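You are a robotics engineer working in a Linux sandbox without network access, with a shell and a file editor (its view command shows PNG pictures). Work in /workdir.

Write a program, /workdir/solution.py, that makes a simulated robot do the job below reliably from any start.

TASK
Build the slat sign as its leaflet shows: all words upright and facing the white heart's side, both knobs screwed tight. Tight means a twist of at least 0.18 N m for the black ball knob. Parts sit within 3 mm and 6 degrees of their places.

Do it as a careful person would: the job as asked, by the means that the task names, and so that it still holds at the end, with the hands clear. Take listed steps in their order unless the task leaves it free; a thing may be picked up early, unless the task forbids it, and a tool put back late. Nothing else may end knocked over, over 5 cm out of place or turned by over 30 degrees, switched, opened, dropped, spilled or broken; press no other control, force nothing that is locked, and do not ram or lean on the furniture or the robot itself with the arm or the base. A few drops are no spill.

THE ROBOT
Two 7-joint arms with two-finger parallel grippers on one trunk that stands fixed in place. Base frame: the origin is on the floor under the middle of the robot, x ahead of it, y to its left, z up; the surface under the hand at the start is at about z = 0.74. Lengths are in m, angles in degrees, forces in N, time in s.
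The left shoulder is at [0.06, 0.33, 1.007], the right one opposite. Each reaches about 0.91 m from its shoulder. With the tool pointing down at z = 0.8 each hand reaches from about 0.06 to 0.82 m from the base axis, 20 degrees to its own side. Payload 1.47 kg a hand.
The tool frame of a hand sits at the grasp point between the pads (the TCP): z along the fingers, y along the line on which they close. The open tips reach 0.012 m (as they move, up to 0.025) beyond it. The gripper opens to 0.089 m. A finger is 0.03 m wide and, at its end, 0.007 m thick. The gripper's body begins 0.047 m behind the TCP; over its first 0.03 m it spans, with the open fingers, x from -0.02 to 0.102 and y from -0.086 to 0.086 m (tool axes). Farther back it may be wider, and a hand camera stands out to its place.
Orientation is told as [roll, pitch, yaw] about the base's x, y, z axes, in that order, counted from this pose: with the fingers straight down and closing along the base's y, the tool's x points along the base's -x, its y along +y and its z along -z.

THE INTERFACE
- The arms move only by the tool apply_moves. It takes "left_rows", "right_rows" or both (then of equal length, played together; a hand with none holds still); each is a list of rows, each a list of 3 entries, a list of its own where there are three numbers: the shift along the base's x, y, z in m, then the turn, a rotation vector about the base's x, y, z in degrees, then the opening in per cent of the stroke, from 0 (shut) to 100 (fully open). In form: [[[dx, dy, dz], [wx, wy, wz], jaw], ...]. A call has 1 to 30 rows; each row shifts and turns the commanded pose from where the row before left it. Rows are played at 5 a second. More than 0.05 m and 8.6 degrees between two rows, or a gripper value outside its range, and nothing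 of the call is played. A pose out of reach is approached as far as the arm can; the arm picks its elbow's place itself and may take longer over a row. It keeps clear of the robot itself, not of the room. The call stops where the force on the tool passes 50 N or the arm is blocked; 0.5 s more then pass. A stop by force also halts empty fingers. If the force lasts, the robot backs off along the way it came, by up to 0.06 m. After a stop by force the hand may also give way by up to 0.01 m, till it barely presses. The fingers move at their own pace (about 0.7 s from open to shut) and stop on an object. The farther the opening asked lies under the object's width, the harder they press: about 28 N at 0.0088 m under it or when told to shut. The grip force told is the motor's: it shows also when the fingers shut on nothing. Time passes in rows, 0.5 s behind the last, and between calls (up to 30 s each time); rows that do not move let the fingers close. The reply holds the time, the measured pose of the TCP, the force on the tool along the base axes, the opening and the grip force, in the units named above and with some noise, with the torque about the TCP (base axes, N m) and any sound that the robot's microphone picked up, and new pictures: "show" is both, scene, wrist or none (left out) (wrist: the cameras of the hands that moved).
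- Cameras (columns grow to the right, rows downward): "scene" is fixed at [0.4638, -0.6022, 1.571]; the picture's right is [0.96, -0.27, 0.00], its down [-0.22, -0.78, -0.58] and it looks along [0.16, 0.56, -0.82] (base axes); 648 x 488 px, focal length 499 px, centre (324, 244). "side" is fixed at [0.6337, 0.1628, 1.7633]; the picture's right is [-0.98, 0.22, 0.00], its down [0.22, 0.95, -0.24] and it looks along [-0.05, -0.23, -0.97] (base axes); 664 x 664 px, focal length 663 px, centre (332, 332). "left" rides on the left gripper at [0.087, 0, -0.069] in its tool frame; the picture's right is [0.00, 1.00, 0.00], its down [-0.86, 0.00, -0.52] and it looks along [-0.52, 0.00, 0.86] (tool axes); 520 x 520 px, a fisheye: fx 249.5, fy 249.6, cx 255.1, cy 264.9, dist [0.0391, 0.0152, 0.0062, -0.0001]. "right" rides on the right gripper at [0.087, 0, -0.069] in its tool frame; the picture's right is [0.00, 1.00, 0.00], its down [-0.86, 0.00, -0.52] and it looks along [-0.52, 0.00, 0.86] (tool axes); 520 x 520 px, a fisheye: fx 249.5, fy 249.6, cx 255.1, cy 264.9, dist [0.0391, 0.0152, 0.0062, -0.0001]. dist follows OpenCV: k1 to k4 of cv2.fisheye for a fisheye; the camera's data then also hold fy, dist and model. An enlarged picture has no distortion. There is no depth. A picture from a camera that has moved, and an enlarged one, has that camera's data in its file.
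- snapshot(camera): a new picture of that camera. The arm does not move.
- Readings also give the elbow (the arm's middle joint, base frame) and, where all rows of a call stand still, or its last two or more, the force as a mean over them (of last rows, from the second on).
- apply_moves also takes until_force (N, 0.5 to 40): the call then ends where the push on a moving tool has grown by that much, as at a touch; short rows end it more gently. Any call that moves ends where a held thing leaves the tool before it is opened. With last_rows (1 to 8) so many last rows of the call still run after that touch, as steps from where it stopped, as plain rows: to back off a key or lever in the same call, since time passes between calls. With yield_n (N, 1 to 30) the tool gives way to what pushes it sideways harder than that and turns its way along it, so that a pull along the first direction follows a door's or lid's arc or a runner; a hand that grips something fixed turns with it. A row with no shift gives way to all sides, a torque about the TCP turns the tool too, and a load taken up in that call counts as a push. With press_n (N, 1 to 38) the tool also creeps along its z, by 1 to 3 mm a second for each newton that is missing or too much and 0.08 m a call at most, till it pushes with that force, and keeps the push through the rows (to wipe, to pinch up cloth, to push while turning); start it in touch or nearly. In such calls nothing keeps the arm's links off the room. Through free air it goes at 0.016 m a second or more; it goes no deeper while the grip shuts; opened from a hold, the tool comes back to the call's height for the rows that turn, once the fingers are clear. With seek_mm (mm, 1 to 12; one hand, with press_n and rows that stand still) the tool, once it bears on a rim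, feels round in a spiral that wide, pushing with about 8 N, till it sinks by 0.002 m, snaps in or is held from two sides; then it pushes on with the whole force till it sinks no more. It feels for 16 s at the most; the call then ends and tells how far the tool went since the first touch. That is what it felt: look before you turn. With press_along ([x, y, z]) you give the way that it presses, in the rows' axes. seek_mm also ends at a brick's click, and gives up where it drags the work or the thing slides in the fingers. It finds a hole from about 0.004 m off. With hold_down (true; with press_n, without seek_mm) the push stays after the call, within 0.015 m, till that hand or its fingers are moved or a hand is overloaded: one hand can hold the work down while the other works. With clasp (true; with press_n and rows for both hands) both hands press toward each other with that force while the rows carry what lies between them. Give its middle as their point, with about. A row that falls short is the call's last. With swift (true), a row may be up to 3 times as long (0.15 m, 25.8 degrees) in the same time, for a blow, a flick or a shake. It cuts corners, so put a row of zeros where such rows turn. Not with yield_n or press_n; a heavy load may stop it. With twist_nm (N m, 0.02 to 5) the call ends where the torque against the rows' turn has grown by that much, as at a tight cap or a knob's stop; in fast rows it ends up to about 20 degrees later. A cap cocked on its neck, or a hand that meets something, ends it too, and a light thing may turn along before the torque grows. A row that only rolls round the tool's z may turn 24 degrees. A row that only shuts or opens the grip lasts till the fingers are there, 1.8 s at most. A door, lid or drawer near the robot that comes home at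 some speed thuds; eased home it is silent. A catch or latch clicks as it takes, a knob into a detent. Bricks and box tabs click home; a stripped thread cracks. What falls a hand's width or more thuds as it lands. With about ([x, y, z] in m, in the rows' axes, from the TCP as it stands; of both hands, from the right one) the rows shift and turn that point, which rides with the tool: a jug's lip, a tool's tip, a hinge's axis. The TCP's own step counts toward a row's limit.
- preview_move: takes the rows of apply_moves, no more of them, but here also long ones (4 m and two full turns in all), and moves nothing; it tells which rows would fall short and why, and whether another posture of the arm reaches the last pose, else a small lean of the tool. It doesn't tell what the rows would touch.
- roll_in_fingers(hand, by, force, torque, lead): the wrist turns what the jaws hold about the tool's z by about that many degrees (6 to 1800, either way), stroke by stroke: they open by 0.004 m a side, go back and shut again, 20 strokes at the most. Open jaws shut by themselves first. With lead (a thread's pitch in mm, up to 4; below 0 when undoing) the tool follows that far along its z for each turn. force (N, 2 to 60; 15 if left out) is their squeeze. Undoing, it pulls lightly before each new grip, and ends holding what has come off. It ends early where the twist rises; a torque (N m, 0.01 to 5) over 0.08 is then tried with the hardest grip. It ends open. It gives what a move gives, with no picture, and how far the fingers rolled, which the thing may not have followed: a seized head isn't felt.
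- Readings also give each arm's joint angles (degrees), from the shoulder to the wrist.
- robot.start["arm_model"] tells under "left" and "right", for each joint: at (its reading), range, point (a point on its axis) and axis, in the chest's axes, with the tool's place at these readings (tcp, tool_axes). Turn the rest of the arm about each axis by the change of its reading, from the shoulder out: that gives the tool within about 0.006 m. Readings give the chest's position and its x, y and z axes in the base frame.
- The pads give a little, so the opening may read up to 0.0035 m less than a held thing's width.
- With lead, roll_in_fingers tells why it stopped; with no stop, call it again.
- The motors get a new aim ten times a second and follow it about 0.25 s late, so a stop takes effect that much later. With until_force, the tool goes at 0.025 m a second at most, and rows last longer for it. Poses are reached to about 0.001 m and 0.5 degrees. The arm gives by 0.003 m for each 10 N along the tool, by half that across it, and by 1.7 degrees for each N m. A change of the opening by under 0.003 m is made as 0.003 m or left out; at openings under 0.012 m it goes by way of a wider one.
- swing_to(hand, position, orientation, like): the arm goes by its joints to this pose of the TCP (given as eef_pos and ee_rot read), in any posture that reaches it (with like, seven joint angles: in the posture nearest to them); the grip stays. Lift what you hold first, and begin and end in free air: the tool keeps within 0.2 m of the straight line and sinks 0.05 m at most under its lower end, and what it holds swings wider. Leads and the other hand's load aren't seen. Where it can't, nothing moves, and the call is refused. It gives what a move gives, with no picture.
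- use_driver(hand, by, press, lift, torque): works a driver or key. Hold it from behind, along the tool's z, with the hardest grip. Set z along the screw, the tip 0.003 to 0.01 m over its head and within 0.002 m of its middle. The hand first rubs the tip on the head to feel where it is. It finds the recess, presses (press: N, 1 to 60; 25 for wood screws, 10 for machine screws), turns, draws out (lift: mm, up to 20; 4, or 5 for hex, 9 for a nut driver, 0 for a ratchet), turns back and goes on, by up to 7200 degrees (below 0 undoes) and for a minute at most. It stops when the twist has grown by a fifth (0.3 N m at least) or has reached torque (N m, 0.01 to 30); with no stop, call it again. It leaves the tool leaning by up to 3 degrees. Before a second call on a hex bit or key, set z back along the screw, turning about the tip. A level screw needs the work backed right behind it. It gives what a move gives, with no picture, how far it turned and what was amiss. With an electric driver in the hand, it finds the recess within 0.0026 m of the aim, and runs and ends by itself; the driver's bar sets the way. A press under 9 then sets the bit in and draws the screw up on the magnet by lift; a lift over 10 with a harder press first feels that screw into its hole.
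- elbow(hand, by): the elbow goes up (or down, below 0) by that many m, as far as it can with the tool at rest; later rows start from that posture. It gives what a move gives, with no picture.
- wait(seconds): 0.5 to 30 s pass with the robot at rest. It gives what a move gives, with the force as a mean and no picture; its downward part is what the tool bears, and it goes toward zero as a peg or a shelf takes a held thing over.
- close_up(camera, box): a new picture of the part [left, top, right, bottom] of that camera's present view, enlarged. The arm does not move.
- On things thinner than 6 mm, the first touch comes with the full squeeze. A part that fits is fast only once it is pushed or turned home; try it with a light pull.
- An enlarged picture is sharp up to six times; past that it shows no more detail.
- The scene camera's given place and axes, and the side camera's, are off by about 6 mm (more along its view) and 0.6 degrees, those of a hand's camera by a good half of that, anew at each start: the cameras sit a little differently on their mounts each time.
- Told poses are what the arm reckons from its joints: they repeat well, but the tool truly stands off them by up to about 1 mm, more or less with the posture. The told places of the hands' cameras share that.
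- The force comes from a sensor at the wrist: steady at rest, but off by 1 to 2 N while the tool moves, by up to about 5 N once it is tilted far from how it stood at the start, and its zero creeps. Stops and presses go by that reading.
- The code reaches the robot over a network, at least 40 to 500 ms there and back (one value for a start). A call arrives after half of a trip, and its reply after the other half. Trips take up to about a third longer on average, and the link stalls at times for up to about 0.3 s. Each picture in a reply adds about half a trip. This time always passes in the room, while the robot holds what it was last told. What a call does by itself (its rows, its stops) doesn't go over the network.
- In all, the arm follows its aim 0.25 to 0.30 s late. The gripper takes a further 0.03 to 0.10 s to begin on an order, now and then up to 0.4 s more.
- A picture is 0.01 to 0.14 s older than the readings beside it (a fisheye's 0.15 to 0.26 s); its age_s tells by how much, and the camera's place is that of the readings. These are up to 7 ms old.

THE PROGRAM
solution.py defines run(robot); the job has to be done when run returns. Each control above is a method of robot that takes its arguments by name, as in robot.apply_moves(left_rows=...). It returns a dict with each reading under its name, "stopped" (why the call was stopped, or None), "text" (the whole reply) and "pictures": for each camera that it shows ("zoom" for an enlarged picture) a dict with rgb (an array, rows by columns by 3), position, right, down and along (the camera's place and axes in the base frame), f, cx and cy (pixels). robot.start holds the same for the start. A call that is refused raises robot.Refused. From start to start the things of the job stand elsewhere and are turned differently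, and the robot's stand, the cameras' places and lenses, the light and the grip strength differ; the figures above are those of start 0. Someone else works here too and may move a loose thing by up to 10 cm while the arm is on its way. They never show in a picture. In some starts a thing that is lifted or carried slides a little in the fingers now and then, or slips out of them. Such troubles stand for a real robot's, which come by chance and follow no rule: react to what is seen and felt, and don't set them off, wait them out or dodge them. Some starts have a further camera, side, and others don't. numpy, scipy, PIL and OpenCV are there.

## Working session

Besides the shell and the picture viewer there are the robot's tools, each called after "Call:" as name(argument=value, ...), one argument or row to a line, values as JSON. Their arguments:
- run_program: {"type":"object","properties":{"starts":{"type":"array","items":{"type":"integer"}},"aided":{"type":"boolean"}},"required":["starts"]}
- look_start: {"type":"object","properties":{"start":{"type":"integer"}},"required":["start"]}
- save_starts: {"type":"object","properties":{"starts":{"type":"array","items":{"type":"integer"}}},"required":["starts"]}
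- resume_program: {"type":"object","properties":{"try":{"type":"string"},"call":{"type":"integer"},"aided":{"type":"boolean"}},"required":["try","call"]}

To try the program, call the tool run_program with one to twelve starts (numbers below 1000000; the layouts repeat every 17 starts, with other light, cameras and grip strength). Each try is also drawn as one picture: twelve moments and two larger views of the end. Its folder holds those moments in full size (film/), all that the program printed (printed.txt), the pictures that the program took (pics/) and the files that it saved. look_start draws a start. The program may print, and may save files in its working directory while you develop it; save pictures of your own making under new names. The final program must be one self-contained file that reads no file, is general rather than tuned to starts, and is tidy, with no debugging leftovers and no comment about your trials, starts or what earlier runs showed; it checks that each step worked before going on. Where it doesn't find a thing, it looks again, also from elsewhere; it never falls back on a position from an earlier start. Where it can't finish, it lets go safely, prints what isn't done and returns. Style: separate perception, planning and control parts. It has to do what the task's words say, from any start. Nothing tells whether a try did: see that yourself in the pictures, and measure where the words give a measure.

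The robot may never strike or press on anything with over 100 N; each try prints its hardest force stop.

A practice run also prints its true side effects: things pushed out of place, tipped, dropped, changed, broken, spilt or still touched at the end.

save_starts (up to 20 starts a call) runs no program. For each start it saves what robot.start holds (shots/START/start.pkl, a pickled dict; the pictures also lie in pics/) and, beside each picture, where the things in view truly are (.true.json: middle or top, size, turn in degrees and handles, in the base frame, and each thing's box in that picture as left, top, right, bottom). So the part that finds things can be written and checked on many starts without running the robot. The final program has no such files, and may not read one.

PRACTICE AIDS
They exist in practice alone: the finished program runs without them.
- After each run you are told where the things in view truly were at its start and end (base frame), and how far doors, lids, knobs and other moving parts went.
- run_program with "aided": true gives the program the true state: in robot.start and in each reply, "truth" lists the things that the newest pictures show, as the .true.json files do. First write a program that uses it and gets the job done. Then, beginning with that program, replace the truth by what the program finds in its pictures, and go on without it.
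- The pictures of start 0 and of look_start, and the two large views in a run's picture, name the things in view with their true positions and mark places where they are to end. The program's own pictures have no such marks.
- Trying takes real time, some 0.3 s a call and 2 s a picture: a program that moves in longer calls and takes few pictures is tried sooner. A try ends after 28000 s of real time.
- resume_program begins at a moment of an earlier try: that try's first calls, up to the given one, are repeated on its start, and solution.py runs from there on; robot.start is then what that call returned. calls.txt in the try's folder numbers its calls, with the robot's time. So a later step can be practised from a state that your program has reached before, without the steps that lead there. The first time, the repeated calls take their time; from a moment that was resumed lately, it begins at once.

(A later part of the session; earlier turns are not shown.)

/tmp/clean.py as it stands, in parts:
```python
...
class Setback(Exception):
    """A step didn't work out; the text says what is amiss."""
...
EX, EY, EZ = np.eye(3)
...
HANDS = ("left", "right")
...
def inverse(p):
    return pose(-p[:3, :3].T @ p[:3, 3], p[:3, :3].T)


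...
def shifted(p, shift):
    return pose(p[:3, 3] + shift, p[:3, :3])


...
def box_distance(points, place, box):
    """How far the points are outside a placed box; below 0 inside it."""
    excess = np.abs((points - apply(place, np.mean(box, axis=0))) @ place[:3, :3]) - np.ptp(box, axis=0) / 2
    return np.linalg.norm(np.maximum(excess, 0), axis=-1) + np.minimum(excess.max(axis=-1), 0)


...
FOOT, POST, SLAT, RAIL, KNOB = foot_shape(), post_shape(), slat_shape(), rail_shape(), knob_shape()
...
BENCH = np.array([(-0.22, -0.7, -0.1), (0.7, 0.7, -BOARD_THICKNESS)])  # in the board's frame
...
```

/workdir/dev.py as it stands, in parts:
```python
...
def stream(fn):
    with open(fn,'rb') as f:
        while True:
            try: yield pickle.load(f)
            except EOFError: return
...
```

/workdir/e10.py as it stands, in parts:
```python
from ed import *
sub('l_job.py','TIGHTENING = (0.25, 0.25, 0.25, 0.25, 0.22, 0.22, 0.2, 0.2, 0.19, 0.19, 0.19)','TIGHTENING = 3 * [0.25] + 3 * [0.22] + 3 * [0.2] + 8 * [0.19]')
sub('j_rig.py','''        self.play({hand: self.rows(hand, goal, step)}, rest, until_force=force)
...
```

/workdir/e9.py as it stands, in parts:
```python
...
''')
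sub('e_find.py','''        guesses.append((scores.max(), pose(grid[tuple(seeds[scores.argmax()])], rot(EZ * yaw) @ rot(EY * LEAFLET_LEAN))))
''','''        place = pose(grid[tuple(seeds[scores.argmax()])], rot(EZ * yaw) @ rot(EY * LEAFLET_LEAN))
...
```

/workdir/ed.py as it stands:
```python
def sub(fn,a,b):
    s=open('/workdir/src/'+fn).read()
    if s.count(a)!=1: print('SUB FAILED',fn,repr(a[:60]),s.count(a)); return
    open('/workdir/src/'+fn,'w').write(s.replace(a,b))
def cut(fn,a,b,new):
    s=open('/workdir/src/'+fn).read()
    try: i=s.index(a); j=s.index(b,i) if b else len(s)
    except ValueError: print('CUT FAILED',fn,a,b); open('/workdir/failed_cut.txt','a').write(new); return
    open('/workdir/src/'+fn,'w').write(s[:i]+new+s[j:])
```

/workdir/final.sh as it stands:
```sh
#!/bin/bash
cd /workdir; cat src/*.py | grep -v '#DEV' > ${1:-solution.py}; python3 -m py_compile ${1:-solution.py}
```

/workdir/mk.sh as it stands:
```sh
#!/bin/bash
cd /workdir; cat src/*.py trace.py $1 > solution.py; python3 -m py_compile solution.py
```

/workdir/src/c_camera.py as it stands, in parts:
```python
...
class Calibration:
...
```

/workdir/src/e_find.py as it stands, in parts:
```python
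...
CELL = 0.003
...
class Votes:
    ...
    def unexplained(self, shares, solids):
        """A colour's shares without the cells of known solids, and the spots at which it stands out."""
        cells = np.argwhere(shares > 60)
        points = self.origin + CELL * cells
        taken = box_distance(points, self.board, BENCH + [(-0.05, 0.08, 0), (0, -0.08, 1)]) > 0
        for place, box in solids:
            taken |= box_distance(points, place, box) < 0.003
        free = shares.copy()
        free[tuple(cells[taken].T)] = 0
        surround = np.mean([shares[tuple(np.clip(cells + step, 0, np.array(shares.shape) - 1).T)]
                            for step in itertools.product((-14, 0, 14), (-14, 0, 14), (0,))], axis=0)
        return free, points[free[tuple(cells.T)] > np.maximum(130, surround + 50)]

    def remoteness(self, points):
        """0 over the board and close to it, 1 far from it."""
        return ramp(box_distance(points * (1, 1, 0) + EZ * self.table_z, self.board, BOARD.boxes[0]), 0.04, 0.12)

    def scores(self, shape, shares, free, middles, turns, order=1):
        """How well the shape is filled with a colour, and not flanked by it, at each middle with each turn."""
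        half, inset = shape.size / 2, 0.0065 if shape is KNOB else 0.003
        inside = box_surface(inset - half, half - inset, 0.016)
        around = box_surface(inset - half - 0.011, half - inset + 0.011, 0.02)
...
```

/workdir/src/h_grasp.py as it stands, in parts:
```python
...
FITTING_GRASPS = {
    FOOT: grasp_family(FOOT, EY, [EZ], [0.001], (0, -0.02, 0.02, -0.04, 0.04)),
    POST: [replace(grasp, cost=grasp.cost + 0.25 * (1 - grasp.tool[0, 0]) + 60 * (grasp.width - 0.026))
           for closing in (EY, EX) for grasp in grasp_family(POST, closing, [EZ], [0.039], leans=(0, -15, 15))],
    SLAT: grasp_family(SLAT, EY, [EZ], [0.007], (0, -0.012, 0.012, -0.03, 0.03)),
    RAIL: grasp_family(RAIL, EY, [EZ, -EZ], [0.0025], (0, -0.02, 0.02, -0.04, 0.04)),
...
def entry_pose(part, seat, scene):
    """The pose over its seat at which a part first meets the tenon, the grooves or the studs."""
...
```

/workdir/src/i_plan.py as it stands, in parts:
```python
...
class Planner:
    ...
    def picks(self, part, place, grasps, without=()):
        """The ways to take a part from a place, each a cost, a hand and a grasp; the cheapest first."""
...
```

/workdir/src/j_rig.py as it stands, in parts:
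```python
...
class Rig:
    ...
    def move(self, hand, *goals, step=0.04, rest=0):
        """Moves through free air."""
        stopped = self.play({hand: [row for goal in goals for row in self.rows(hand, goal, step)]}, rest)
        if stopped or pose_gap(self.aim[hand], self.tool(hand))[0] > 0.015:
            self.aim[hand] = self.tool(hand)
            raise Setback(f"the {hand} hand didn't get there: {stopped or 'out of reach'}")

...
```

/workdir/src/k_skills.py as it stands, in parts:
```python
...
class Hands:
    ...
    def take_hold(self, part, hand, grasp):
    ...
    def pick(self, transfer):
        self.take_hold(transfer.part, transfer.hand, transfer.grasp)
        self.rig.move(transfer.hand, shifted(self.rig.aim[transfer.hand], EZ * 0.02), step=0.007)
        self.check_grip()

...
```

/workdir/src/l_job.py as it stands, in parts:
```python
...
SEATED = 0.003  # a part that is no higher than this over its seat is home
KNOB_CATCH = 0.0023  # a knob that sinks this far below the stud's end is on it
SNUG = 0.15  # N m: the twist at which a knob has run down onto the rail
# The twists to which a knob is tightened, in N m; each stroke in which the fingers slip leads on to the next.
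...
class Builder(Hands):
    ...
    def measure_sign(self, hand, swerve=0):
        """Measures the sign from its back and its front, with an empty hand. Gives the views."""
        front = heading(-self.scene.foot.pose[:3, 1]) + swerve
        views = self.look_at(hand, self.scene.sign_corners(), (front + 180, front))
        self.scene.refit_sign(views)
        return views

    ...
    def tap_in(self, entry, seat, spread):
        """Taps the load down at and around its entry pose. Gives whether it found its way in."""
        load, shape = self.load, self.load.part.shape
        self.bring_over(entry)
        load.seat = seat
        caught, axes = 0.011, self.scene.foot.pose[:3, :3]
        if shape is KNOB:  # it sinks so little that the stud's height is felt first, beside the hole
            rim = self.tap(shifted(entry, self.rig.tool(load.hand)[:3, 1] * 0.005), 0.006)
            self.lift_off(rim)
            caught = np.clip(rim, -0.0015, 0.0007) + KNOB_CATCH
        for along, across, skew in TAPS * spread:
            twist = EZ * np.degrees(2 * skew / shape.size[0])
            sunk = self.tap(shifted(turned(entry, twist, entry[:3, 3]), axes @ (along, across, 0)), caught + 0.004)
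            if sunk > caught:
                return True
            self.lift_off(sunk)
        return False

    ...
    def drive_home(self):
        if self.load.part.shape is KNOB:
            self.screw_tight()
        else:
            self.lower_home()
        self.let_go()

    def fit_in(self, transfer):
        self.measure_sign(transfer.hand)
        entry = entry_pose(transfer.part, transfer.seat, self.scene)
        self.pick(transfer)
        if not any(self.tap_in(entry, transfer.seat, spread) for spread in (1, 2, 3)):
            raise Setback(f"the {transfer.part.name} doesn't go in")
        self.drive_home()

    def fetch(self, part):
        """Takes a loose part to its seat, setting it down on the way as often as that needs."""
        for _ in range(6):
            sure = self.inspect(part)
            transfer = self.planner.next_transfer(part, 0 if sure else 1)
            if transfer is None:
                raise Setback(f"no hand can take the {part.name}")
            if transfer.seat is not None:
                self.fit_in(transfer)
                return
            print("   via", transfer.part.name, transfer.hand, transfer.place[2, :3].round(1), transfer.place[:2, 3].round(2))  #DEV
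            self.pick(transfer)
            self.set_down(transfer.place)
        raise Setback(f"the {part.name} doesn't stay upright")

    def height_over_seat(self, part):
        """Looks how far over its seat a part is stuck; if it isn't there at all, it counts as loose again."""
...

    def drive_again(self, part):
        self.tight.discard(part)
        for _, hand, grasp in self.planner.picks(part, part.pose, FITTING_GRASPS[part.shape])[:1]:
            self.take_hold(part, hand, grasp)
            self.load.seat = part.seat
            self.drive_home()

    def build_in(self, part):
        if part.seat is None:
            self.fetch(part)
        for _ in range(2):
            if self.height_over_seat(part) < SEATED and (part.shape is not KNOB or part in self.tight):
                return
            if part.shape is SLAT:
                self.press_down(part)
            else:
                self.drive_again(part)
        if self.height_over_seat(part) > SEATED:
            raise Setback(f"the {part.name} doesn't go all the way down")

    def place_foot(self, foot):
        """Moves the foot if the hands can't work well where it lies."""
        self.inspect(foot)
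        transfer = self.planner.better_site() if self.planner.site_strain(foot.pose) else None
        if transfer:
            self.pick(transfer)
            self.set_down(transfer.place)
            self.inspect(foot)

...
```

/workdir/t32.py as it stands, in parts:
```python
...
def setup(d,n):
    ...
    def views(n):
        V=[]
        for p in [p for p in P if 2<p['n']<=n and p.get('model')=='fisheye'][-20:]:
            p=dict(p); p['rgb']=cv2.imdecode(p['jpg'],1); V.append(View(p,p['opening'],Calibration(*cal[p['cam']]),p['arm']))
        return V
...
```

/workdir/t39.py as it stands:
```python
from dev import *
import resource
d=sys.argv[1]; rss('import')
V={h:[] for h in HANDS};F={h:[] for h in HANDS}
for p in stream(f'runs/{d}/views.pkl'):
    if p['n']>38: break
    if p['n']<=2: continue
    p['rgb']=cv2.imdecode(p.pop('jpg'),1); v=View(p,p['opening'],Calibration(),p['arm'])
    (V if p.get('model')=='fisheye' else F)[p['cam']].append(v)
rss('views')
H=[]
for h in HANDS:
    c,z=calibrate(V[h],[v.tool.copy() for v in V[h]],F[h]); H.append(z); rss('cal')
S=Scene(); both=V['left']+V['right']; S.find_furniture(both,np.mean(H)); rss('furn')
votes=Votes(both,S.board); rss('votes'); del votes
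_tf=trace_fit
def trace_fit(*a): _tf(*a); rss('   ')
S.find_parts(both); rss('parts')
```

```bash
cd /workdir && cp -r src src_v5 && python3 - <<'E'
from ed import *
sub('l_job.py','''KNOB_CATCH = 0.0023  # a knob that sinks this far below the stud's end is on it
''','''# A part that sinks this far has found its way in. The rail sinks 0.012 with only one of its holes on a stud.
CAUGHT = {POST: 0.011, SLAT: 0.011, RAIL: 0.015, KNOB: 0.0023}
''')
sub('l_job.py','caught, axes = 0.011, self','caught, axes = CAUGHT[shape], self')
sub('l_job.py','caught = np.clip(rim, -0.0015, 0.0007) + KNOB_CATCH','caught += np.clip(rim, -0.0015, 0.0007)')
cut('l_job.py','    def fit_in(self, transfer):','    def fetch(','''    def fit_in(self, seat):
        entry = entry_pose(self.load.part, seat, self.scene)
        if not any(self.tap_in(entry, seat, spread) for spread in (1, 2, 3)):
            raise Setback(f"the {self.load.part.name} doesn't go in")
        self.drive_home()

''')
sub('l_job.py','''                self.fit_in(transfer)
''','''                self.measure_sign(transfer.hand)
                self.pick(transfer)
                self.fit_in(transfer.seat)
''')
cut('l_job.py','    def drive_again(self, part):','    def build_in(','''    def drive_again(self, part):
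        """Takes hold of a part that isn't home. The rail is lifted off and put on anew; others are driven on."""
        self.tight.discard(part)
        for _, hand, grasp in self.planner.picks(part, part.pose, FITTING_GRASPS[part.shape])[:1]:
            self.take_hold(part, hand, grasp)
            if part.shape is RAIL:
                seat, part.seat = part.seat, None
                free = shifted(entry_pose(part, seat, self.scene), EZ * 0.005)
                self.rig.move(hand, free @ inverse(self.load.pose), step=0.003)
                self.fit_in(seat)
            else:
                self.load.seat = part.seat
                self.drive_home()

''')
E
grep -n "pick(\|fit_in\|\.seat" src/i_plan.py | head -20; sed -n '428,436p' runs/031_start1084/calls.txt; cat src/i_plan.py
```

```text
428 882.3 s close_up
429 882.9 s close_up
430 885.5 s swing_to
431 888.2 s apply_moves
432 888.5 s close_up
433 891.7 s apply_moves
434 896.7 s apply_moves
435 898.3 s apply_moves
436 900.3 s apply_moves
# ======================================================================================
# Planning: transfers and viewpoints
# ======================================================================================

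CRUISE = NOMINAL_TABLE_Z + 0.245  # a travelling hand and its load stay above this height
PARK = {hand: pose((0.3, 0.5 * SIDE[hand], 1.08), pointing_down(180)) for hand in HANDS}
TRUNK = centred_box((0.3, 1.0, 0.1), (0, 0, 0.72))
EASY_REACH = 0.66  # from a shoulder, measured level


@dataclass
class Transfer:
    """One hand takes a part to its seat in the sign or, failing that, to a place on the board."""
    part: Part
    hand: str
    grasp: Grasp
    seat: np.ndarray = None
    place: np.ndarray = None


@functools.lru_cache(maxsize=None)
def hand_points(opening):
    """Points that cover the hand, and the room that each of them needs."""
    boxes = finger_boxes(opening) + list(HAND_BOXES)
    tips = np.concatenate([box_surface(*box, 0.007) for box in boxes[:4]])
    rest = np.concatenate([box_surface(*box, 0.016) for box in boxes[4:]])
    return np.r_[tips, rest], np.r_[np.full(len(tips), 0.0015), np.full(len(rest), 0.006)]


def can_set_down(shape, grasp, up):
    """Whether the hand stays clear of the table when it sets a part down with this direction upward."""
    if up @ grasp.tool[:3, 2] > -0.42 or abs(up @ grasp.tool[:3, 1]) > 0.1:
        return False
    points, margins = hand_points(round(grasp.width, 4))
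    return np.min(apply(grasp.tool, points) @ up - margins) > np.min(shape.surface @ up)


class Obstacles:
    def __init__(self, solids):
        self.solids = solids
        corners = np.array([apply(place, box_corners(box)) for place, box in solids])
        self.low, self.high = corners.min(axis=1), corners.max(axis=1)

    def crowding(self, points, margins=0.0, roomy=0.015):
        """0 where the points have ample room, about 1 for each solid that they graze, infinite in a clash."""
        reach = np.max(margins) + roomy
        near = np.all((self.low < points.max(axis=0) + reach) & (self.high > points.min(axis=0) - reach), axis=1)
        total = 0.0
        for k in np.flatnonzero(near):
            room = np.min(box_distance(points, *self.solids[k]) - margins)
            if room < 0:
                return np.inf
            total += max(1 - room / roomy, 0) ** 2
        return total

    def hand_crowding(self, tool, opening):
        points, margins = hand_points(round(opening, 4))
        return self.crowding(apply(tool, points), margins)


class Planner:
    def __init__(self, scene, arms):
        self.scene, self.arms = scene, arms

    def obstacles(self, hand, *without):
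        """The things on the table, the bench with the walls beside it, the robot's trunk and its parked arm."""
        beside = [BENCH + [(-0.5, side * 1.4, 0), (0, side * 1.4, 1)] for side in (-1, 1)]
        robot = [centred_box((0.15, 0.15, 0.4), arm.shoulder - 0.13 * EZ) for arm in self.arms.values()]
        robot += [TRUNK, centred_box((0.3, 0.2, 0.6), PARK[OTHER[hand]][:3, 3] + 0.27 * EZ)]
        return Obstacles([(self.scene.board, box) for box in [BENCH] + beside] + self.scene.solids(*without)
                         + [(pose(), box) for box in robot])

    def things(self, without):
        """What stands on the board, but for one part."""
        return Obstacles([solid for solid in self.scene.solids(without) if solid[1] is not BOARD.boxes[0]])

    def within_reach(self, hand, tool):
        """The tool, drawn toward the shoulder as far as the arm needs; None if that doesn't help."""
        arm = self.arms[hand]
        inward = unit((arm.shoulder - tool[:3, 3]) * (1, 1, 0))
        nearer = (shifted(tool, inward * pull) for pull in (0, 0.015, 0.03, 0.05, 0.08, 0.12))
        return next((place for place in nearer if arm.posture(place) is not None), None)

    def way_up(self, hand, tool, load=None):
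        """Poses from this one up to where the hand can travel."""
        points = hand_points(0.0)[0]
        if load:
            points = np.r_[points, apply(load.pose, load.part.shape.corners)]
        top = shifted(tool, EZ * max(CRUISE - apply(tool, points)[:, 2].min(), 0))
        reached = self.within_reach(hand, top)
        way = (top if reached is None else reached)[:3, 3] - tool[:3, 3]
        shares = np.linspace(0, 1, 2 + int(way[2] / 0.04))
        return [shifted(tool, way * (share ** 2, share ** 2, share)) for share in shares]

    def arm_cost(self, hand, tool, obstacles):
        """How awkward a pose is for the arm; infinite if it can't take it."""
        arm = self.arms[hand]
        joints = arm.posture(tool)
        if joints is None:
            return np.inf
        return (ramp(joints[3], 70, 30) + 0.6 * ramp(abs(joints[6]), 110, 165) + ramp(abs(joints[2]), 0, 40)
                + obstacles.crowding(arm.links(joints)[-6:], ARM_RADIUS))

    def visit_cost(self, load, tool, obstacles):
        """How awkward it is to come down to a pose and take or leave a load there."""
        if tool[2, 2] > -0.42 or abs(tool[2, 1]) > 0.6:
            return np.inf
        opening, cost = opening_for(load.width), 2 * (1 + tool[2, 2]) ** 2

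        def terms():
            yield 0.5 * obstacles.hand_crowding(tool, opening)
            yield 0.5 * obstacles.hand_crowding(tool, load.width)
            yield self.arm_cost(load.hand, tool, obstacles)
            way = self.way_up(load.hand, over(tool), load)
            yield 0.3 * self.arm_cost(load.hand, way[-1], obstacles)
            for place in [over(tool, HOVER / 4), over(tool, HOVER / 2)] + way:
                yield 0.1 * obstacles.hand_crowding(place, opening)

        for term in terms():
            cost += term
            if cost == np.inf:
                break
        return cost

    def picks(self, part, place, grasps, without=()):
        """The ways to take a part from a place, each a cost, a hand and a grasp; the cheapest first."""
        found = []
        for hand in HANDS:
            obstacles = self.obstacles(hand, part, *without)
            for grasp in grasps:
                load = Load(hand, part, inverse(grasp.tool), grasp.width)
                found.append((grasp.cost + self.visit_cost(load, place @ grasp.tool, obstacles), hand, grasp))
        return sorted((pick for pick in found if pick[0] < np.inf), key=lambda pick: pick[0])

    def direct_transfer(self, part, place):
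        best, best_cost = None, np.inf
        obstacles = {hand: self.obstacles(hand, part) for hand in HANDS}
        for pick_cost, hand, grasp in self.picks(part, place, FITTING_GRASPS[part.shape]):
            load = Load(hand, part, inverse(grasp.tool), grasp.width)
            for seat in seats_of(part, self.scene) if pick_cost < best_cost else ():
                entry = entry_pose(part, seat, self.scene)
                depth = min(entry[2, 3] - (self.scene.foot.pose @ seat)[2, 3], 0.03)
                tool = shifted(entry, -EZ * depth) @ grasp.tool
                cost = pick_cost + self.visit_cost(load, tool, obstacles[hand])
                if cost < best_cost:
                    best, best_cost = Transfer(part, hand, grasp, seat=seat), cost
        return best

    def free_places(self, part, up):
        """Poses on the board with this direction of the part upward; those with most room first."""
        shape, board, others = part.shape, self.scene.board, self.things(part)
        spots = apply(board, [(x, y, 0) for x in np.linspace(-0.14, 0.14, 11) for y in np.linspace(-0.3, 0.3, 21)])
        room = np.min([box_distance(spots, *solid) for solid in others.solids], axis=0)
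        merit = np.minimum(room, 0.1) - 0.15 * np.linalg.norm(spots[:, :2] - (0.44, 0), axis=1)
        lying = axes_zx(up, EZ if abs(up[0]) > 0.5 else EX).T
        for spot, yaw in itertools.product(spots[spread_out(spots, merit, 0.05, 16)], range(0, 360, 30)):
            turn = rot(EZ * yaw) @ lying
            place = pose(spot + EZ * np.max((shape.middle - shape.surface) @ up) - turn @ shape.middle, turn)
            points = apply(place, shape.surface)
            on_board = np.all(np.abs(apply(inverse(board), points)[:, :2]) < BOARD.size[:2] / 2)
            if on_board and others.crowding(points, 0.02) < np.inf:
                yield place

    def set_downs(self, part, picks, places):
        """For each of the places that one of the picks serves, its cost and the transfer."""
        obstacles = {hand: self.obstacles(hand, part) for hand in HANDS}
        for place in places:
            best, best_cost, failures = None, np.inf, 0
            for pick_cost, hand, grasp in picks:
                if pick_cost < best_cost and failures < 12:
                    load = Load(hand, part, inverse(grasp.tool), grasp.width)
                    cost = pick_cost + self.visit_cost(load, place @ grasp.tool, obstacles[hand])
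                    failures += cost >= best_cost
                    if cost < best_cost:
                        best, best_cost = Transfer(part, hand, grasp, place=place), cost
            if best:
                yield best_cost, best

    def place_for(self, load):
        """Where a hand can put its load away: a free place, or else the one that it came from."""
        part, grasp = load.part, Grasp(inverse(load.pose), load.width)
        ups = [up for up in UPS[part.shape] if can_set_down(part.shape, grasp, up)]
        places = (place for up in ups for place in self.free_places(part, up))
        options = self.set_downs(part, [(0, load.hand, grasp)], places)
        return next((transfer.place for _, transfer in options), part.pose)

    def regrasps(self, part, place):
        """Transfers that set a part down elsewhere; those that leave it most nearly upright first."""
        picks, ups = self.picks(part, place, plain_grasps(part.shape)), UPS[part.shape]
        if not picks:
            picks, ups = self.picks(part, place, edge_grasps(part.shape, place)), []
        for up in ups + [place[2, :3]] * all(up @ place[2, :3] < 0.99 for up in ups):
            usable = [pick for pick in picks if can_set_down(part.shape, pick[2], up)]
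            options = self.set_downs(part, usable, self.free_places(part, up) if usable else ())
            for _ in range(3):
                batch = sorted(itertools.islice(options, 14), key=lambda option: option[0])
                yield from (transfer for _, transfer in batch[:4])

    def chain(self, part, place, stops):
        """The first transfer of a chain that brings a part to its seat with so many stops, or None."""
        if not stops:
            return self.direct_transfer(part, place)
        return next((transfer for transfer in self.regrasps(part, place)
                     if self.chain(part, transfer.place, stops - 1)), None)

    def clearing(self, part):
        """A transfer that takes away a neighbour which keeps the hands from a part, or None."""
        points = apply(part.pose, part.shape.surface)
        gaps = {other: box_distance(points, *other.solids[0]).min()
                for other in self.scene.loose if other is not part and other.pose is not None}
        near = sorted((other for other in gaps if gaps[other] < 0.1), key=gaps.get)
        if not self.picks(part, part.pose, plain_grasps(part.shape), near):
            return None
        return next((transfer for other in near for transfer in self.regrasps(other, other.pose)), None)

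    def next_transfer(self, part, least_stops):
        """The next thing to do to bring a part to its seat, or None."""
        chains = (self.chain(part, part.pose, stops) for stops in range(least_stops, 3))
        return next(filter(None, chains), None) or next(self.regrasps(part, part.pose), None) or self.clearing(part)

    def site_strain(self, foot):
        """How far a sign on this foot would be from being easy to build; 0 if it is."""
        ends = apply(foot, [EX * TENON_X, -EX * TENON_X, (0, 0, 0)])
        reach = np.array([np.linalg.norm((ends - arm.shoulder)[:, :2], axis=1) for arm in self.arms.values()])
        leaflet_room = box_distance(ends + EZ * POST_TOP, self.scene.leaflet, EASEL).min()
        farthest = max(reach[:, :2].min(axis=0).max(), reach[:, 2].max() - 0.01)
        return max(farthest - EASY_REACH, 0.1 - leaflet_room, 0)

    def better_site(self):
        """The least move of the foot after which the sign is easy to build, or None."""
        foot, board, others = self.scene.foot, self.scene.board, self.things(self.scene.foot)
        steps = np.linspace(-0.15, 0.15, 31)
        changes = sorted(itertools.product(steps, steps, range(-50, 51, 25)),
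                         key=lambda change: np.hypot(*change[:2]) + abs(change[2]) / 1500)
        places = (shifted(turned(foot.pose, EZ * yaw, foot.middle), (x, y, 0)) for x, y, yaw in changes)
        places = (place for place in places if not self.site_strain(shifted(place, EX * 0.005))
                  and np.all(np.abs(apply(inverse(board) @ place, FOOT.corners)[:, :2]) < BOARD.size[:2] / 2 + 0.01)
                  and others.crowding(apply(place, FOOT.surface), 0.025) < np.inf)
        picks = self.picks(foot, foot.pose, FITTING_GRASPS[FOOT])
        return next((transfer for _, transfer in self.set_downs(foot, picks, places)), None)

    def deepest(self, load, tool, depth):
        """How far, up to that depth, the hand can go down from a pose and open there."""
        obstacles = self.obstacles(load.hand, load.part)
        for step in np.arange(0.02, depth, 0.002):
            if obstacles.hand_crowding(shifted(tool, -EZ * step), opening_for(load.width)) == np.inf:
                return step - 0.002
        return depth

    def viewpoint(self, hand, target, bearing, yaw_now):
        """A travelling pose from which the hand's camera sees a point from about this bearing, or None."""
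        options = []
        for swerve, distance, twist, sink in itertools.product(
                (0, -25, 25, -50, 50), (0.17, 0.13, 0.09, 0.04), range(-90, 91, 30), (0, 0.04)):
            yaw = bearing + swerve + twist + 180
            turn = pointing_down(yaw)
            eye = target + rot(EZ * (bearing + swerve)) @ EX * distance * (1 - 4 * sink)
            height = max(target[2] + 0.25 - sink, CRUISE + 0.03)
            tool = pose(np.r_[(eye - turn @ CAMERA_MOUNT[:3, 3])[:2], height], turn)
            effort = abs(twist) / 4000 + abs((yaw - yaw_now + 180) % 360 - 180) / 3000
            options.append((effort + sink - distance * np.cos(np.radians(swerve)), tool))
        obstacles = self.obstacles(hand)
        return next((tool for _, tool in sorted(options, key=lambda option: option[0])
                     if self.arm_cost(hand, tool, obstacles) < 1.3 and not obstacles.hand_crowding(tool, STROKE)), None)
```

```bash
cd /workdir && python3 - <<'E'
from ed import *
cut('e_find.py','        cells = np.argwhere(shares > 60)','    def remoteness(','''        free = shares.copy()
        for level, layer in enumerate(np.moveaxis(free, 2, 0)):
            cells = np.argwhere(layer > 60)
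            points = self.origin + CELL * np.c_[cells, np.full(len(cells), level)]
            taken = box_distance(points, self.board, BENCH + [(-0.05, 0.08, 0), (0, -0.08, 1)]) > 0
            for place, box in solids:
                taken |= box_distance(points, place, box) < 0.003
            layer[tuple(cells[taken].T)] = 0
        neighbours = np.zeros((29, 29, 1))
        neighbours[::14, ::14] = 1 / 9
        surround = ndimage.correlate(shares, neighbours, np.int16, mode="nearest")
        return free, self.origin + CELL * np.argwhere(free > np.maximum(130, surround + 50))

''')
E
sed -i 's/^_tf=trace_fit/import dev; _tf=trace_fit/; s/^S.find_parts(both)/dev.trace_fit=trace_fit; t0=time.time(); S.find_parts(both); print(time.time()-t0)/' t39.py; python3 t39.py 031_start1074 | cut -c1-100
```

```text
import peak MB 100 now 100
views peak MB 138 now 128
calibration [  1.4  -2.2  -1.7  -0.2   0.4 748.6] 3600 0.52
cal peak MB 275 now 187
calibration [ -1.5   1.6  -1.5  -0.2   0.2 748.9] 3592 0.46
cal peak MB 288 now 194
furn peak MB 288 now 211
votes peak MB 288 now 224
  found #0 foot [625.9 -60.4 769.1] y-99.3 T0.0  o0.98 d0.70 f0.87 
    peak MB 288 now 278
  found #0 first post [ 677.4 -213.6  825.3] y178.6 T0.1 ch 0.1mm 0.1deg o0.92 d0.74 f0.85 
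    peak MB 288 now 279
  found #0 second post [ 666.6 -260.7  825.4] y5.3 T0.2 ch 0.2mm 0.2deg o0.88 d0.74 f0.82 
    peak MB 288 now 279
  found #0 rail [ 399.2 -159.7  755.1] y92.1 T0.7 ch 0.0mm 0.7deg o0.93 d0.75 f0.92 
    peak MB 288 now 279
  found #0 brown slat [493.7 359.1 764. ] y97.2 T0.2 ch 0.0mm 0.2deg o0.95 d0.74 f0.89 
    peak MB 288 now 279
  found #0 green slat [315.4 109.1 747.3] y-73.0 T100.6 ch 0.0mm 0.0deg o0.88 d0.65 f0.87 
    peak MB 288 now 279
  found #0 white slat [408.5 275.6 766.3] y-90.0 T1.3 ch 0.0mm 1.3deg o0.92 d0.74 f0.99 
    peak MB 288 now 279
  found #0 black slat [628.1 328.7 762.9] y-70.4 T1.7 ch 0.0mm 1.7deg o0.95 d0.72 f0.81 
    peak MB 288 now 279
  found #0 first knob [ 568.6 -301.9  762.4] y0.0 T0.0 ch 0.0mm 0.0deg o0.99 d0.72 f1.00 
    peak MB 288 now 280
  found #0 second knob [ 507.5 -328.4  753.5] y0.0 T0.0 ch 0.0mm 0.0deg o0.96 d0.64 f1.00 
    peak MB 288 now 280
30.26198983192444
parts peak MB 288 now 195
```

```bash
cd /workdir && cat > mkresume.py <<'E'
# usage: mkresume.py run call 'code' -> x13.py (resume with the state of that moment)
from t32 import *
d,n=sys.argv[1],int(sys.argv[2]); S,_=setup(d,n+1)
cal={p['cam']:p['cal'] for p in stream(f'runs/{d}/views.pkl') if p['n']>38}
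A=lambda a:'None' if a is None else f'np.array({np.asarray(a).tolist()})'
o=open('xhead.py').read()+'    b=Builder(robot); s=b.scene; b.scans=1; rig=b.rig\n'
for h in HANDS: o+=f"    rig.calibration['{h}']=Calibration({','.join(map(A,cal[h]))})\n"
o+=f'    s.board={A(S.board)}; s.leaflet={A(S.leaflet)}\n'
for k,p in enumerate(S.parts): o+=f'    s.parts[{k}].pose={A(p.pose)}; s.parts[{k}].seat={A(p.seat)}\n'
open('x13.py','w').write(o+''.join('    '+l+'\n' for l in sys.argv[3].split('\n')))
E
python3 mkresume.py 031_start1084 432 "rig.opening['right']=0.0
b.load=Load('right',s.rail,inverse(rig.tool('right'))@s.rail.pose,0.034)
seat=min(seats_of(s.rail,s),key=lambda q:pose_gap(s.foot.pose@q,s.rail.pose)[1])
b.fit_in(seat)
b.persist(b.build_in,s.rail)" && ./mk.sh x13.py
```

```text
(no output)
```

Call:
resume_program(
  try="031_start1084",
  call=432,
)

```text
start 1084: the program ran to its end; ended at 929 s after 23 calls; force stops 0; side effects: none; picture: runs/032_start1084/film.png
truly, at the start (base frame, m): sign foot middle [0.628, -0.072, 0.771], turned -16.0 degrees; grooved post middle [0.598, 0.062, 0.826], turned -54.0 degrees; grooved post middle [0.543, -0.344, 0.826], turned 159.0 degrees; brown slat middle [0.55, 0.123, 0.765], turned 95.0 degrees; green slat middle [0.716, 0.139, 0.765], turned 106.0 degrees; white slat middle [0.488, 0.301, 0.765], turned -85.0 degrees; black slat middle [0.369, 0.269, 0.748], turned -70.0 degrees; top rail middle [0.45, -0.21, 0.756], turned -88.0 degrees; black ball knob middle [0.63, -0.207, 0.764], turned 73.0 degrees; black ball knob middle [0.628, -0.28, 0.764], turned 177.0 degrees; blue project board middle [0.565, -0.02, 0.749], turned -90.0 degrees; slat sign leaflet middle [0.865, -0.02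, 0.873], turned -90.0 degrees
truly, at the end (base frame, m): sign foot middle [0.569, -0.052, 0.771], turned -16.0 degrees; grooved post middle [0.478, -0.026, 0.848], turned -16.0 degrees; grooved post middle [0.661, -0.078, 0.848], turned 164.0 degrees; brown slat middle [0.569, -0.052, 0.787], turned -16.0 degrees; green slat middle [0.57, -0.052, 0.819], turned -16.0 degrees; white slat middle [0.57, -0.052, 0.851], turned -16.0 degrees; black slat middle [0.57, -0.051, 0.883], turned -16.0 degrees; top rail middle [0.57, -0.051, 0.907], turned 164.0 degrees; black ball knob middle [0.63, -0.207, 0.764], turned 73.0 degrees; black ball knob middle [0.628, -0.28, 0.764], turned 177.0 degrees; blue project board middle [0.565, -0.02, 0.749], turned -90.0 degrees
```

```bash
cd /workdir && grep -v 'apply [lr]  \[' runs/032_start1084/out.txt | cut -c1-170 | tail -22; python3 mkresume.py 031_start1084 445 "rig.opening['right']=STROKE
b.persist(b.build_in,s.rail)" && ./mk.sh x13.py
```

```text
   #4 t896 swing r  [ 549.3 -128.2 1011.2] [0.0, 0.0, 164.4] F[0.1, -0.4, -1.2] M0.0 w33.9  
   shows [9.0, 25.0, 59.0]
      evidence [0.8  0.94 0.94] 0.94
  held #7 rail [ 549.4 -128.5  990.9] y-15.7 T0.2 ch 1.1mm 0.0deg o0.91 d0.94 f0.98 
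      in hand [-0.4  0.9 -0.5][-0.  0. -0.]
   #8 t901 swing r  [ 571.2  -52.1 1012.2] [0.1, 0.0, 164.4] F[0.0, -0.5, -1.4] M0.01 w33.9  
      evidence [0.91 0.91 0.93] 0.93
  held #10 rail [570.9 -52.7 955.5] y-15.7 T0.2 ch 0.1mm 0.0deg o0.93 d0.91 f0.98 
      in hand [ 0.  -0.1 -0. ][ 0. -0.  0.]
   #11 t908 apply r {'until_force': 6} [571.1 -52.  955.9] [0.1, 0.0, 164.4] F[0.2, -0.5, -1.3] M0.02 w33.9  
      home [ 0.2  0.2 -0. ]
   #12 t913 apply r {'until_force': 3.5} [571.2 -52.1 931.5] [0.1, 0.0, 164.4] F[0.0, -0.4, -1.3] M0.01 w33.9  
   tap sunk 18.9
   #13 t915 apply r {'until_force': 6} [571.3 -51.7 926.1] [0.1, 0.3, 164.4] F[-0.8, -0.6, 2.3] M-0.01 w33.9  
== rail t 919.6 real 1008
   #17 t922 swing r  [ 532.4   89.8 1086.6] [-0.1, 0.2, -166.0] F[0.1, -0.4, -0.7] M0.02 w45.9  
   #20 t927 swing r  [ 440.1 -192.1 1086. ] [-0.1, 0.1, 164.2] F[0.0, -0.4, -0.6] M0.01 w88.8  
  refit #22 foot [570.4 -53.1 769.2] y-15.9 T0.0 ch 0.6mm 0.0deg o0.97 d0.93 f0.90 
  refit #22 first post [478.4 -27.2 846.6] y-16.1 T0.1 ch 0.8mm 0.2deg o0.86 d0.86 f0.99 
  refit #22 second post [661.9 -79.  846.8] y163.8 T0.0 ch 0.5mm 0.3deg o0.88 d0.89 f0.98 
  seat #22 rail [571.2 -52.5 906.1] y-15.7 T0.0 ch 1.5mm 0.2deg o0.97 d0.83 f1.00 
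   seated rail -1.1 0.2 False
```

Call:
resume_program(
  try="031_start1084",
  call=445,
)

```text
start 1084: the program ran to its end; ended at 929 s after 9 calls; force stops 0; side effects: none; picture: runs/033_start1084/film.png
truly, at the start (base frame, m): sign foot middle [0.628, -0.072, 0.771], turned -16.0 degrees; grooved post middle [0.598, 0.062, 0.826], turned -54.0 degrees; grooved post middle [0.543, -0.344, 0.826], turned 159.0 degrees; brown slat middle [0.55, 0.123, 0.765], turned 95.0 degrees; green slat middle [0.716, 0.139, 0.765], turned 106.0 degrees; white slat middle [0.488, 0.301, 0.765], turned -85.0 degrees; black slat middle [0.369, 0.269, 0.748], turned -70.0 degrees; top rail middle [0.45, -0.21, 0.756], turned -88.0 degrees; black ball knob middle [0.63, -0.207, 0.764], turned 73.0 degrees; black ball knob middle [0.628, -0.28, 0.764], turned 177.0 degrees; blue project board middle [0.565, -0.02, 0.749], turned -90.0 degrees; slat sign leaflet middle [0.865, -0.02, 0.873], turned -90.0 degrees
truly, at the end (base frame, m): sign foot middle [0.569, -0.052, 0.771], turned -16.0 degrees; grooved post middle [0.478, -0.026, 0.848], turned -16.0 degrees; grooved post middle [0.661, -0.077, 0.848], turned 164.0 degrees; brown slat middle [0.569, -0.052, 0.787], turned -16.0 degrees; green slat middle [0.57, -0.052, 0.819], turned -16.0 degrees; white slat middle [0.57, -0.052, 0.851], turned -16.0 degrees; black slat middle [0.57, -0.051, 0.883], turned -16.0 degrees; top rail middle [0.57, -0.051, 0.907], turned 164.0 degrees; black ball knob middle [0.63, -0.207, 0.764], turned 73.0 degrees; black ball knob middle [0.628, -0.28, 0.764], turned 177.0 degrees; blue project board middle [0.565, -0.02, 0.749], turned -90.0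 degrees
```

```bash
cd /workdir && grep -v 'apply [lr]  \[' runs/033_start1084/out.txt | cut -c1-170 | tail -3; python3 mkresume.py 031_start1084 432 "rig.opening['right']=0.0
b.load=Load('right',s.rail,inverse(rig.tool('right'))@s.rail.pose,0.034)
seat=min(seats_of(s.rail,s),key=lambda q:pose_gap(s.foot.pose@q,s.rail.pose)[1])
G=globals(); good=entry_pose
def skewed(angle,end):
    def f(part,seat,scene):
        e=good(part,seat,scene); return turned(e,EZ*angle,apply(e,EX*end*TENON_X))
    G['entry_pose']=f
print('== A: stuck on purpose, then recover')
skewed(1.2,1); CAUGHT[RAIL]=0.011
b.fit_in(seat)
G['entry_pose']=good; CAUGHT[RAIL]=0.015
b.persist(b.build_in,s.rail)
for angle,end in ((0.8,1),(-1.0,-1),(1.4,1)):
    print('== B: skewed aim',angle,end)
    skewed(angle,end)
    try: b.drive_again(s.rail)
    except Setback as e: print('Setback',e); b.free_hands(); b.survey()
    G['entry_pose']=good
    b.persist(b.build_in,s.rail)" && ./mk.sh x13.py
```

```text
  refit #8 second post [662.  -78.7 847.1] y163.8 T0.1 ch 0.7mm 0.3deg o0.88 d0.87 f0.97 
  seat #8 rail [571.  -52.1 906.4] y-15.7 T179.9 ch 1.5mm 0.2deg o0.96 d0.78 f0.99 
   seated rail -1.0 0.2 False
```

Call:
resume_program(
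  try="031_start1084",
  call=432,
)

```text
start 1084: the program ran to its end; ended at 1344 s after 221 calls; force stops 0; side effects: none; picture: runs/034_start1084/film.png
truly, at the start (base frame, m): sign foot middle [0.628, -0.072, 0.771], turned -16.0 degrees; grooved post middle [0.598, 0.062, 0.826], turned -54.0 degrees; grooved post middle [0.543, -0.344, 0.826], turned 159.0 degrees; brown slat middle [0.55, 0.123, 0.765], turned 95.0 degrees; green slat middle [0.716, 0.139, 0.765], turned 106.0 degrees; white slat middle [0.488, 0.301, 0.765], turned -85.0 degrees; black slat middle [0.369, 0.269, 0.748], turned -70.0 degrees; top rail middle [0.45, -0.21, 0.756], turned -88.0 degrees; black ball knob middle [0.63, -0.207, 0.764], turned 73.0 degrees; black ball knob middle [0.628, -0.28, 0.764], turned 177.0 degrees; blue project board middle [0.565, -0.02, 0.749], turned -90.0 degrees; slat sign leaflet middle [0.865, -0.02, 0.873], turned -90.0 degrees
truly, at the end (base frame, m): sign foot middle [0.569, -0.052, 0.771], turned -16.0 degrees; grooved post middle [0.478, -0.025, 0.848], turned -16.0 degrees; grooved post middle [0.661, -0.077, 0.848], turned 164.0 degrees; brown slat middle [0.569, -0.052, 0.787], turned -16.0 degrees; green slat middle [0.569, -0.051, 0.819], turned -16.0 degrees; white slat middle [0.569, -0.051, 0.851], turned -16.0 degrees; black slat middle [0.569, -0.051, 0.883], turned -16.0 degrees; top rail middle [0.568, -0.052, 0.907], turned 164.0 degrees; black ball knob middle [0.63, -0.207, 0.764], turned 73.0 degrees; black ball knob middle [0.628, -0.28, 0.764], turned 177.0 degrees; blue project board middle [0.565, -0.02, 0.749], turned -90.0 degrees
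```

```bash
cd /workdir && grep -E '^==|tap sunk|seated|Setback|held|in hand' runs/034_start1084/out.txt | cut -c1-130 | awk '/tap sunk/{printf "%s ",$3; next}{print}'
```

```text
== A: stuck on purpose, then recover
  held #7 rail [ 548.9 -130.6  991.2] y-14.7 T0.2 ch 1.0mm 0.1deg o0.90 d0.94 f0.98 
      in hand [-0.1  0.9 -0.5][0.  0.1 0. ]
  held #10 rail [571.1 -55.6 956.1] y-14.7 T0.2 ch 0.0mm 0.0deg o0.91 d0.92 f0.98 
      in hand [ 0. -0. -0.][ 0.  0. -0.]
11.8 == rail t 921.6 real 40
   seated rail 10.6 5.1 False
  held #36 rail [ 548.8 -130.4  993.1] y-16.3 T1.9 ch 1.8mm 1.9deg o0.91 d0.93 f0.98 
      in hand [ 0.1 -0.9  1.5][ 0.   1.9 -0. ]
  held #39 rail [570.3 -53.  956.5] y-16.1 T0.2 ch 0.0mm 0.0deg o0.91 d0.92 f0.98 
      in hand [ 0. -0.  0.][ 0.  0. -0.]
19.1    seated rail -1.2 0.2 False
== B: skewed aim 0.8 1
  held #63 rail [ 547.5 -131.5  992.2] y-15.0 T0.1 ch 0.9mm 0.2deg o0.69 d0.81 f0.98 
      in hand [-0.4 -0.8  0.2][-0.   0.1 -0.1]
  held #66 rail [569.8 -53.7 956.2] y-15.0 T0.1 ch 0.0mm 0.0deg o0.71 d0.76 f0.98 
      in hand [ 0. -0. -0.][-0. -0.  0.]
12.3 18.2 == rail t 1026.7 real 164
   seated rail -1.1 0.6 False
== B: skewed aim -1.0 -1
  held #93 rail [ 547.3 -131.4  992.1] y-17.0 T0.1 ch 0.9mm 0.1deg o0.91 d0.95 f0.98 
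      in hand [-0.1 -0.8  0.3][-0.   0.1 -0. ]
  held #96 rail [570.2 -53.8 956.3] y-17.0 T0.1 ch 0.0mm 0.0deg o0.91 d0.90 f0.98 
      in hand [ 0. -0. -0.][ 0.  0. -0.]
12.0 18.1 == rail t 1084.8 real 227
   seated rail -1.2 0.6 False
== B: skewed aim 1.4 1
  held #124 rail [ 547.8 -132.7  991.8] y-14.7 T0.3 ch 0.8mm 0.2deg o0.90 d0.95 f0.99 
      in hand [-0.1 -0.8 -0.2][-0.   0.2 -0.2]
  held #127 rail [570.1 -55.  956.2] y-14.6 T0.3 ch 0.0mm 0.0deg o0.93 d0.92 f0.98 
      in hand [ 0. -0. -0.][-0. -0.  0.]
12.5 12.7 12.5 12.9 12.6 12.7 12.8 12.6 12.2 12.8 12.5   held #170 rail [ 548.1 -131.8  991.2] y-14.5 T6.2 ch 0.8mm 5.9deg o0.68 d0.66 f0.98 
      in hand [-0.1  0.2 -0.7][-0.   5.9  0. ]
  held #174 rail [569.8 -55.  956.4] y-14.7 T0.2 ch 0.0mm 0.1deg o0.73 d0.66 f0.99 
      in hand [-0.  0.  0.][ 0.   0.  -0.1]
14.3 14.1 14.2 14.5 14.1 14.4 14.4 14.5 14.0 14.5 17.9 == rail t 1334.1 real 598
   seated rail -1.2 0.2 False
```

```bash
cd /workdir && python3 - <<'E'
from ed import *
sub('l_job.py','RAIL: 0.015, KNOB','RAIL: 0.017, KNOB')
cut('l_job.py','    def drive_again(self, part):','    def place_foot(','''    def fit_again(self, part):
        """Takes hold of a part that isn't home. A knob is screwed on; any other is lifted off and put in anew."""
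        self.tight.discard(part)
        for _, hand, grasp in self.planner.picks(part, part.pose, FITTING_GRASPS[part.shape])[:1]:
            self.take_hold(part, hand, grasp)
            if part.shape is KNOB:
                self.load.seat = part.seat
                self.drive_home()
            else:
                seat, part.seat = part.seat, None
                free = shifted(entry_pose(part, seat, self.scene), EZ * 0.005)
                self.rig.move(hand, free @ inverse(self.load.pose), step=0.003)
                self.fit_in(seat)

    def build_in(self, part):
        if part.seat is None:
            self.fetch(part)
        for remedy in (self.press_down if part.shape is SLAT else self.fit_again, self.fit_again):
            if self.height_over_seat(part) < SEATED and (part.shape is not KNOB or part in self.tight):
                return
            remedy(part)
        if self.height_over_seat(part) > SEATED:
            raise Setback(f"the {part.name} doesn't go all the way down")

''')
E
grep -n "drive_again" src/*.py; grep -n " seat #" runs/031_start1005/out.txt | cut -c1-60
```

```text
88:  seat #84 first post [431.2 -51.4 846.5] y-55.7 T0.2 ch 
138:  seat #123 second post [ 540.8 -207.1  847. ] y125.3 T0
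191:  seat #164 brown slat [ 486.3 -129.8  786.2] y-54.8 T0.
245:  seat #205 green slat [ 486.  -129.8  818.9] y-54.6 T0.
300:  seat #247 white slat [ 486.1 -129.7  851. ] y-54.8 T0.
354:  seat #288 black slat [ 485.4 -129.8  882.6] y-54.8 T0.
421:  seat #339 rail [ 485.9 -130.7  906.4] y-54.8 T0.2 ch 1
496:  seat #401 first knob [431.2 -52.4 928. ] y-144.3 T0.0 
571:  seat #463 second knob [ 541.7 -207.3  928.1] y-144.5 T
```

```bash
cd /workdir && python3 mkresume.py 031_start1005 123 "b.fit_again(s.posts[1]); b.persist(b.build_in,s.posts[1])
for p in s.slats:
    b.persist(b.build_in,p)
    print('== again',p.name)
    try: b.fit_again(p)
    except Setback as e: print('Setback',e); b.free_hands(); b.survey()
    b.persist(b.build_in,p)" && ./mk.sh x13.py
```

```text
(no output)
```

Call:
resume_program(
  try="031_start1005",
  call=123,
)

```text
start 1005: the program ran to its end; ended at 768 s after 304 calls; force stops 0; side effects: none; picture: runs/035_start1005/film.png
truly, at the start (base frame, m): sign foot middle [0.486, -0.129, 0.771], turned -55.0 degrees; grooved post middle [0.373, -0.293, 0.826], turned -130.0 degrees; grooved post middle [0.498, -0.304, 0.826], turned 67.0 degrees; brown slat middle [0.364, 0.118, 0.765], turned -89.0 degrees; green slat middle [0.452, 0.184, 0.765], turned 120.0 degrees; white slat middle [0.268, 0.189, 0.765], turned -101.0 degrees; black slat middle [0.553, 0.125, 0.765], turned -100.0 degrees; top rail middle [0.302, -0.318, 0.756], turned -87.0 degrees; black ball knob middle [0.567, -0.323, 0.764], turned -84.0 degrees; black ball knob middle [0.489, -0.385, 0.764], turned -22.0 degrees; slat sign leaflet middle [0.739, -0.002, 0.873], turned -92.0 degrees; blue project board middle [0.414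, -0.126, 0.749], turned -89.0 degrees
truly, at the end (base frame, m): sign foot middle [0.486, -0.129, 0.771], turned -55.0 degrees; grooved post middle [0.541, -0.207, 0.848], turned 125.0 degrees; grooved post middle [0.431, -0.052, 0.848], turned -54.0 degrees; brown slat middle [0.486, -0.129, 0.787], turned -55.0 degrees; green slat middle [0.486, -0.129, 0.819], turned -55.0 degrees; white slat middle [0.486, -0.13, 0.851], turned -55.0 degrees; black slat middle [0.486, -0.129, 0.883], turned -55.0 degrees; top rail middle [0.302, -0.318, 0.756], turned -87.0 degrees; black ball knob middle [0.567, -0.323, 0.764], turned -84.0 degrees; black ball knob middle [0.489, -0.385, 0.764], turned -22.0 degrees; blue project board middle [0.414, -0.126, 0.749], turned -89.0 degrees; tea towel middle [0.558, 0.493, 0.757], its own corners [[0.684, 0.495, 0.742], [0.588, 0.503, 0.741], [0.435, 0.425, 0.741], [0.507, 0.535, 0.755]], 19% lying open
```

```bash
cd /workdir && grep -E '^==|tap sunk|seated|Setback' runs/035_start1005/out.txt | cut -c1-130 | tr '\n' ';'; ./final.sh && awk 'length>120' solution.py | wc -l; grep -n -i "trace\|DEV\|start [0-9]\|trial" solution.py; python3 -m pyflakes solution.py 2>&1 | head; python3 - <<'E'
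import ast,re
s=open('/workdir/solution.py').read(); t=ast.parse(s)
names=[n.name for n in ast.walk(t) if isinstance(n,(ast.FunctionDef,ast.ClassDef))]+[x.id for n in t.body if isinstance(n,ast.Assign) for x in ast.walk(n.targets[0]) if isinstance(x,ast.Name)]
print('unused',[n for n in names if len(re.findall(r'\b'+n+r'\b',s))<2])
E
cat src/g_arm.py
```

```text
   tap sunk 14.7;== second post t 243.6 real 268;   seated second post -0.5 0.1 False;== brown slat t 251.2 real 277;   tap sunk 15.0;   seated brown slat 0.9 0.3 0.81;== again brown slat;== brown slat t 322.2 real 370;   seated brown slat 0.9 0.3 0.83;== green slat t 337.4 real 392;   tap sunk 15.7;   seated green slat 1.0 0.1 0.92;== again green slat;   tap sunk 4.4;   tap sunk 4.4;   tap sunk 3.9;   tap sunk 3.6;   tap sunk 15.7;== green slat t 493.4 real 577;   seated green slat 0.3 0.0 0.92;== white slat t 501.9 real 591;   tap sunk 15.0;   seated white slat 0.3 0.2 0.83;== again white slat;   tap sunk 2.3;   tap sunk 1.7;   tap sunk 15.8;== white slat t 637.5 real 715;   seated white slat 0.7 0.1 0.81;== black slat t 646.4 real 727;   tap sunk 15.1;   seated black slat 0.4 0.1 0.91;== again black slat;   tap sunk 15.0;== black slat t 760.3 real 838;   seated black slat 0.1 0.1 0.92;0
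92:    cosine = (np.trace(a[:3, :3].T @ b[:3, :3]) - 1) / 2
python3.13: No module named pyflakes
unused ['__post_init__']
# ======================================================================================
# Planning: the arms
# ======================================================================================


class Arm:
    """Kinematics of one arm, from the model that the robot gives."""

    def __init__(self, model, chest):
        self.at = np.array(model["at"])
        self.low, self.high = np.array(model["range"], float).T
        self.points = apply(chest, model["point"])
        self.axes = unit(np.array(model["axis"]) @ chest[:3, :3].T)
        self.tool = chest @ pose(model["tcp"], Rotation.from_matrix(np.transpose(model["tool_axes"])).as_matrix())
        self.shoulder = self.points[0]
        self.postures = {}

    def forward(self, joints):
        """The tool's pose, and a point on each joint's axis and that axis."""
        r, t = np.eye(3), np.zeros(3)
        points, axes = np.empty((7, 3)), np.empty((7, 3))
        for k, change in enumerate(joints - self.at):
            points[k], axes[k] = r @ self.points[k] + t, r @ self.axes[k]
            r = r @ rot(self.axes[k] * change)
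            t = points[k] - r @ self.points[k]
        return pose(t, r) @ self.tool, points, axes

    def links(self, joints):
        """Points along the arm, from its foot to the wrist; the last six are on the forearm."""
        points = self.forward(joints)[1]
        corners = [self.shoulder - 0.25 * EZ, self.shoulder, points[2], points[3], points[5], points[6]]
        return np.concatenate([np.linspace(a, b, count + 1)[1:]
                               for a, b, count in zip(corners, corners[1:], (4, 5, 1, 5, 1))])

    def posture(self, tool):
        """Joint angles that reach a pose with the elbow up and away from the joints' ends, or None."""
        key = np.round(tool * 1000).astype(int).tobytes()
        if key not in self.postures:
            self.postures[key] = self.solve(tool)
        return self.postures[key]

    def solve(self, tool, least_bend=32.0):
        out = tool[:3, 3] - 0.247 * tool[:3, 2] - self.shoulder
        if not 0.17 < np.linalg.norm(out) < 0.73:
            return None
        joints = np.array([heading(out) * self.axes[0, 2], 0.0, 0.0, 100.0, 0.0, 80.0, 0.0])
        now, _, axes = self.forward(joints)
        joints[6] = (heading(tool[:3, 1]) - heading(now[:3, 1])) * np.sign(axes[6, 2])
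        for step in range(40):
            joints[6] = (joints[6] + 180) % 360 - 180
            now, points, axes = self.forward(joints)
            error = np.r_[(tool[:3, 3] - now[:3, 3]) / 0.3, cv2.Rodrigues(tool[:3, :3] @ now[:3, :3].T)[0].ravel()]
            slope = np.c_[np.cross(axes, now[:3, 3] - points) / 0.3, axes].T
            excess = joints[6] - np.clip(joints[6], -160, 160)
            if np.linalg.norm(error) < 0.002 and abs(excess) < 2:
                break
            spare = np.eye(7)[6] * (abs(excess) > 0 and step > 6) + np.eye(7)[2] * (0.02 if step > 6 else 1.0)
            slope, error = np.r_[slope, [spare]], np.r_[error, -np.radians(excess) * spare[6]]
            change = np.degrees(np.linalg.solve(slope.T @ slope + 0.002 * np.eye(7), slope.T @ error))
            joints += change * min(1.0, 25 / (np.abs(change).max() + 1e-9))
            joints[3] = max(joints[3], least_bend)
        else:
            return None
        return joints if np.all((joints > self.low + 8) & (joints < self.high - 8)) else None
```

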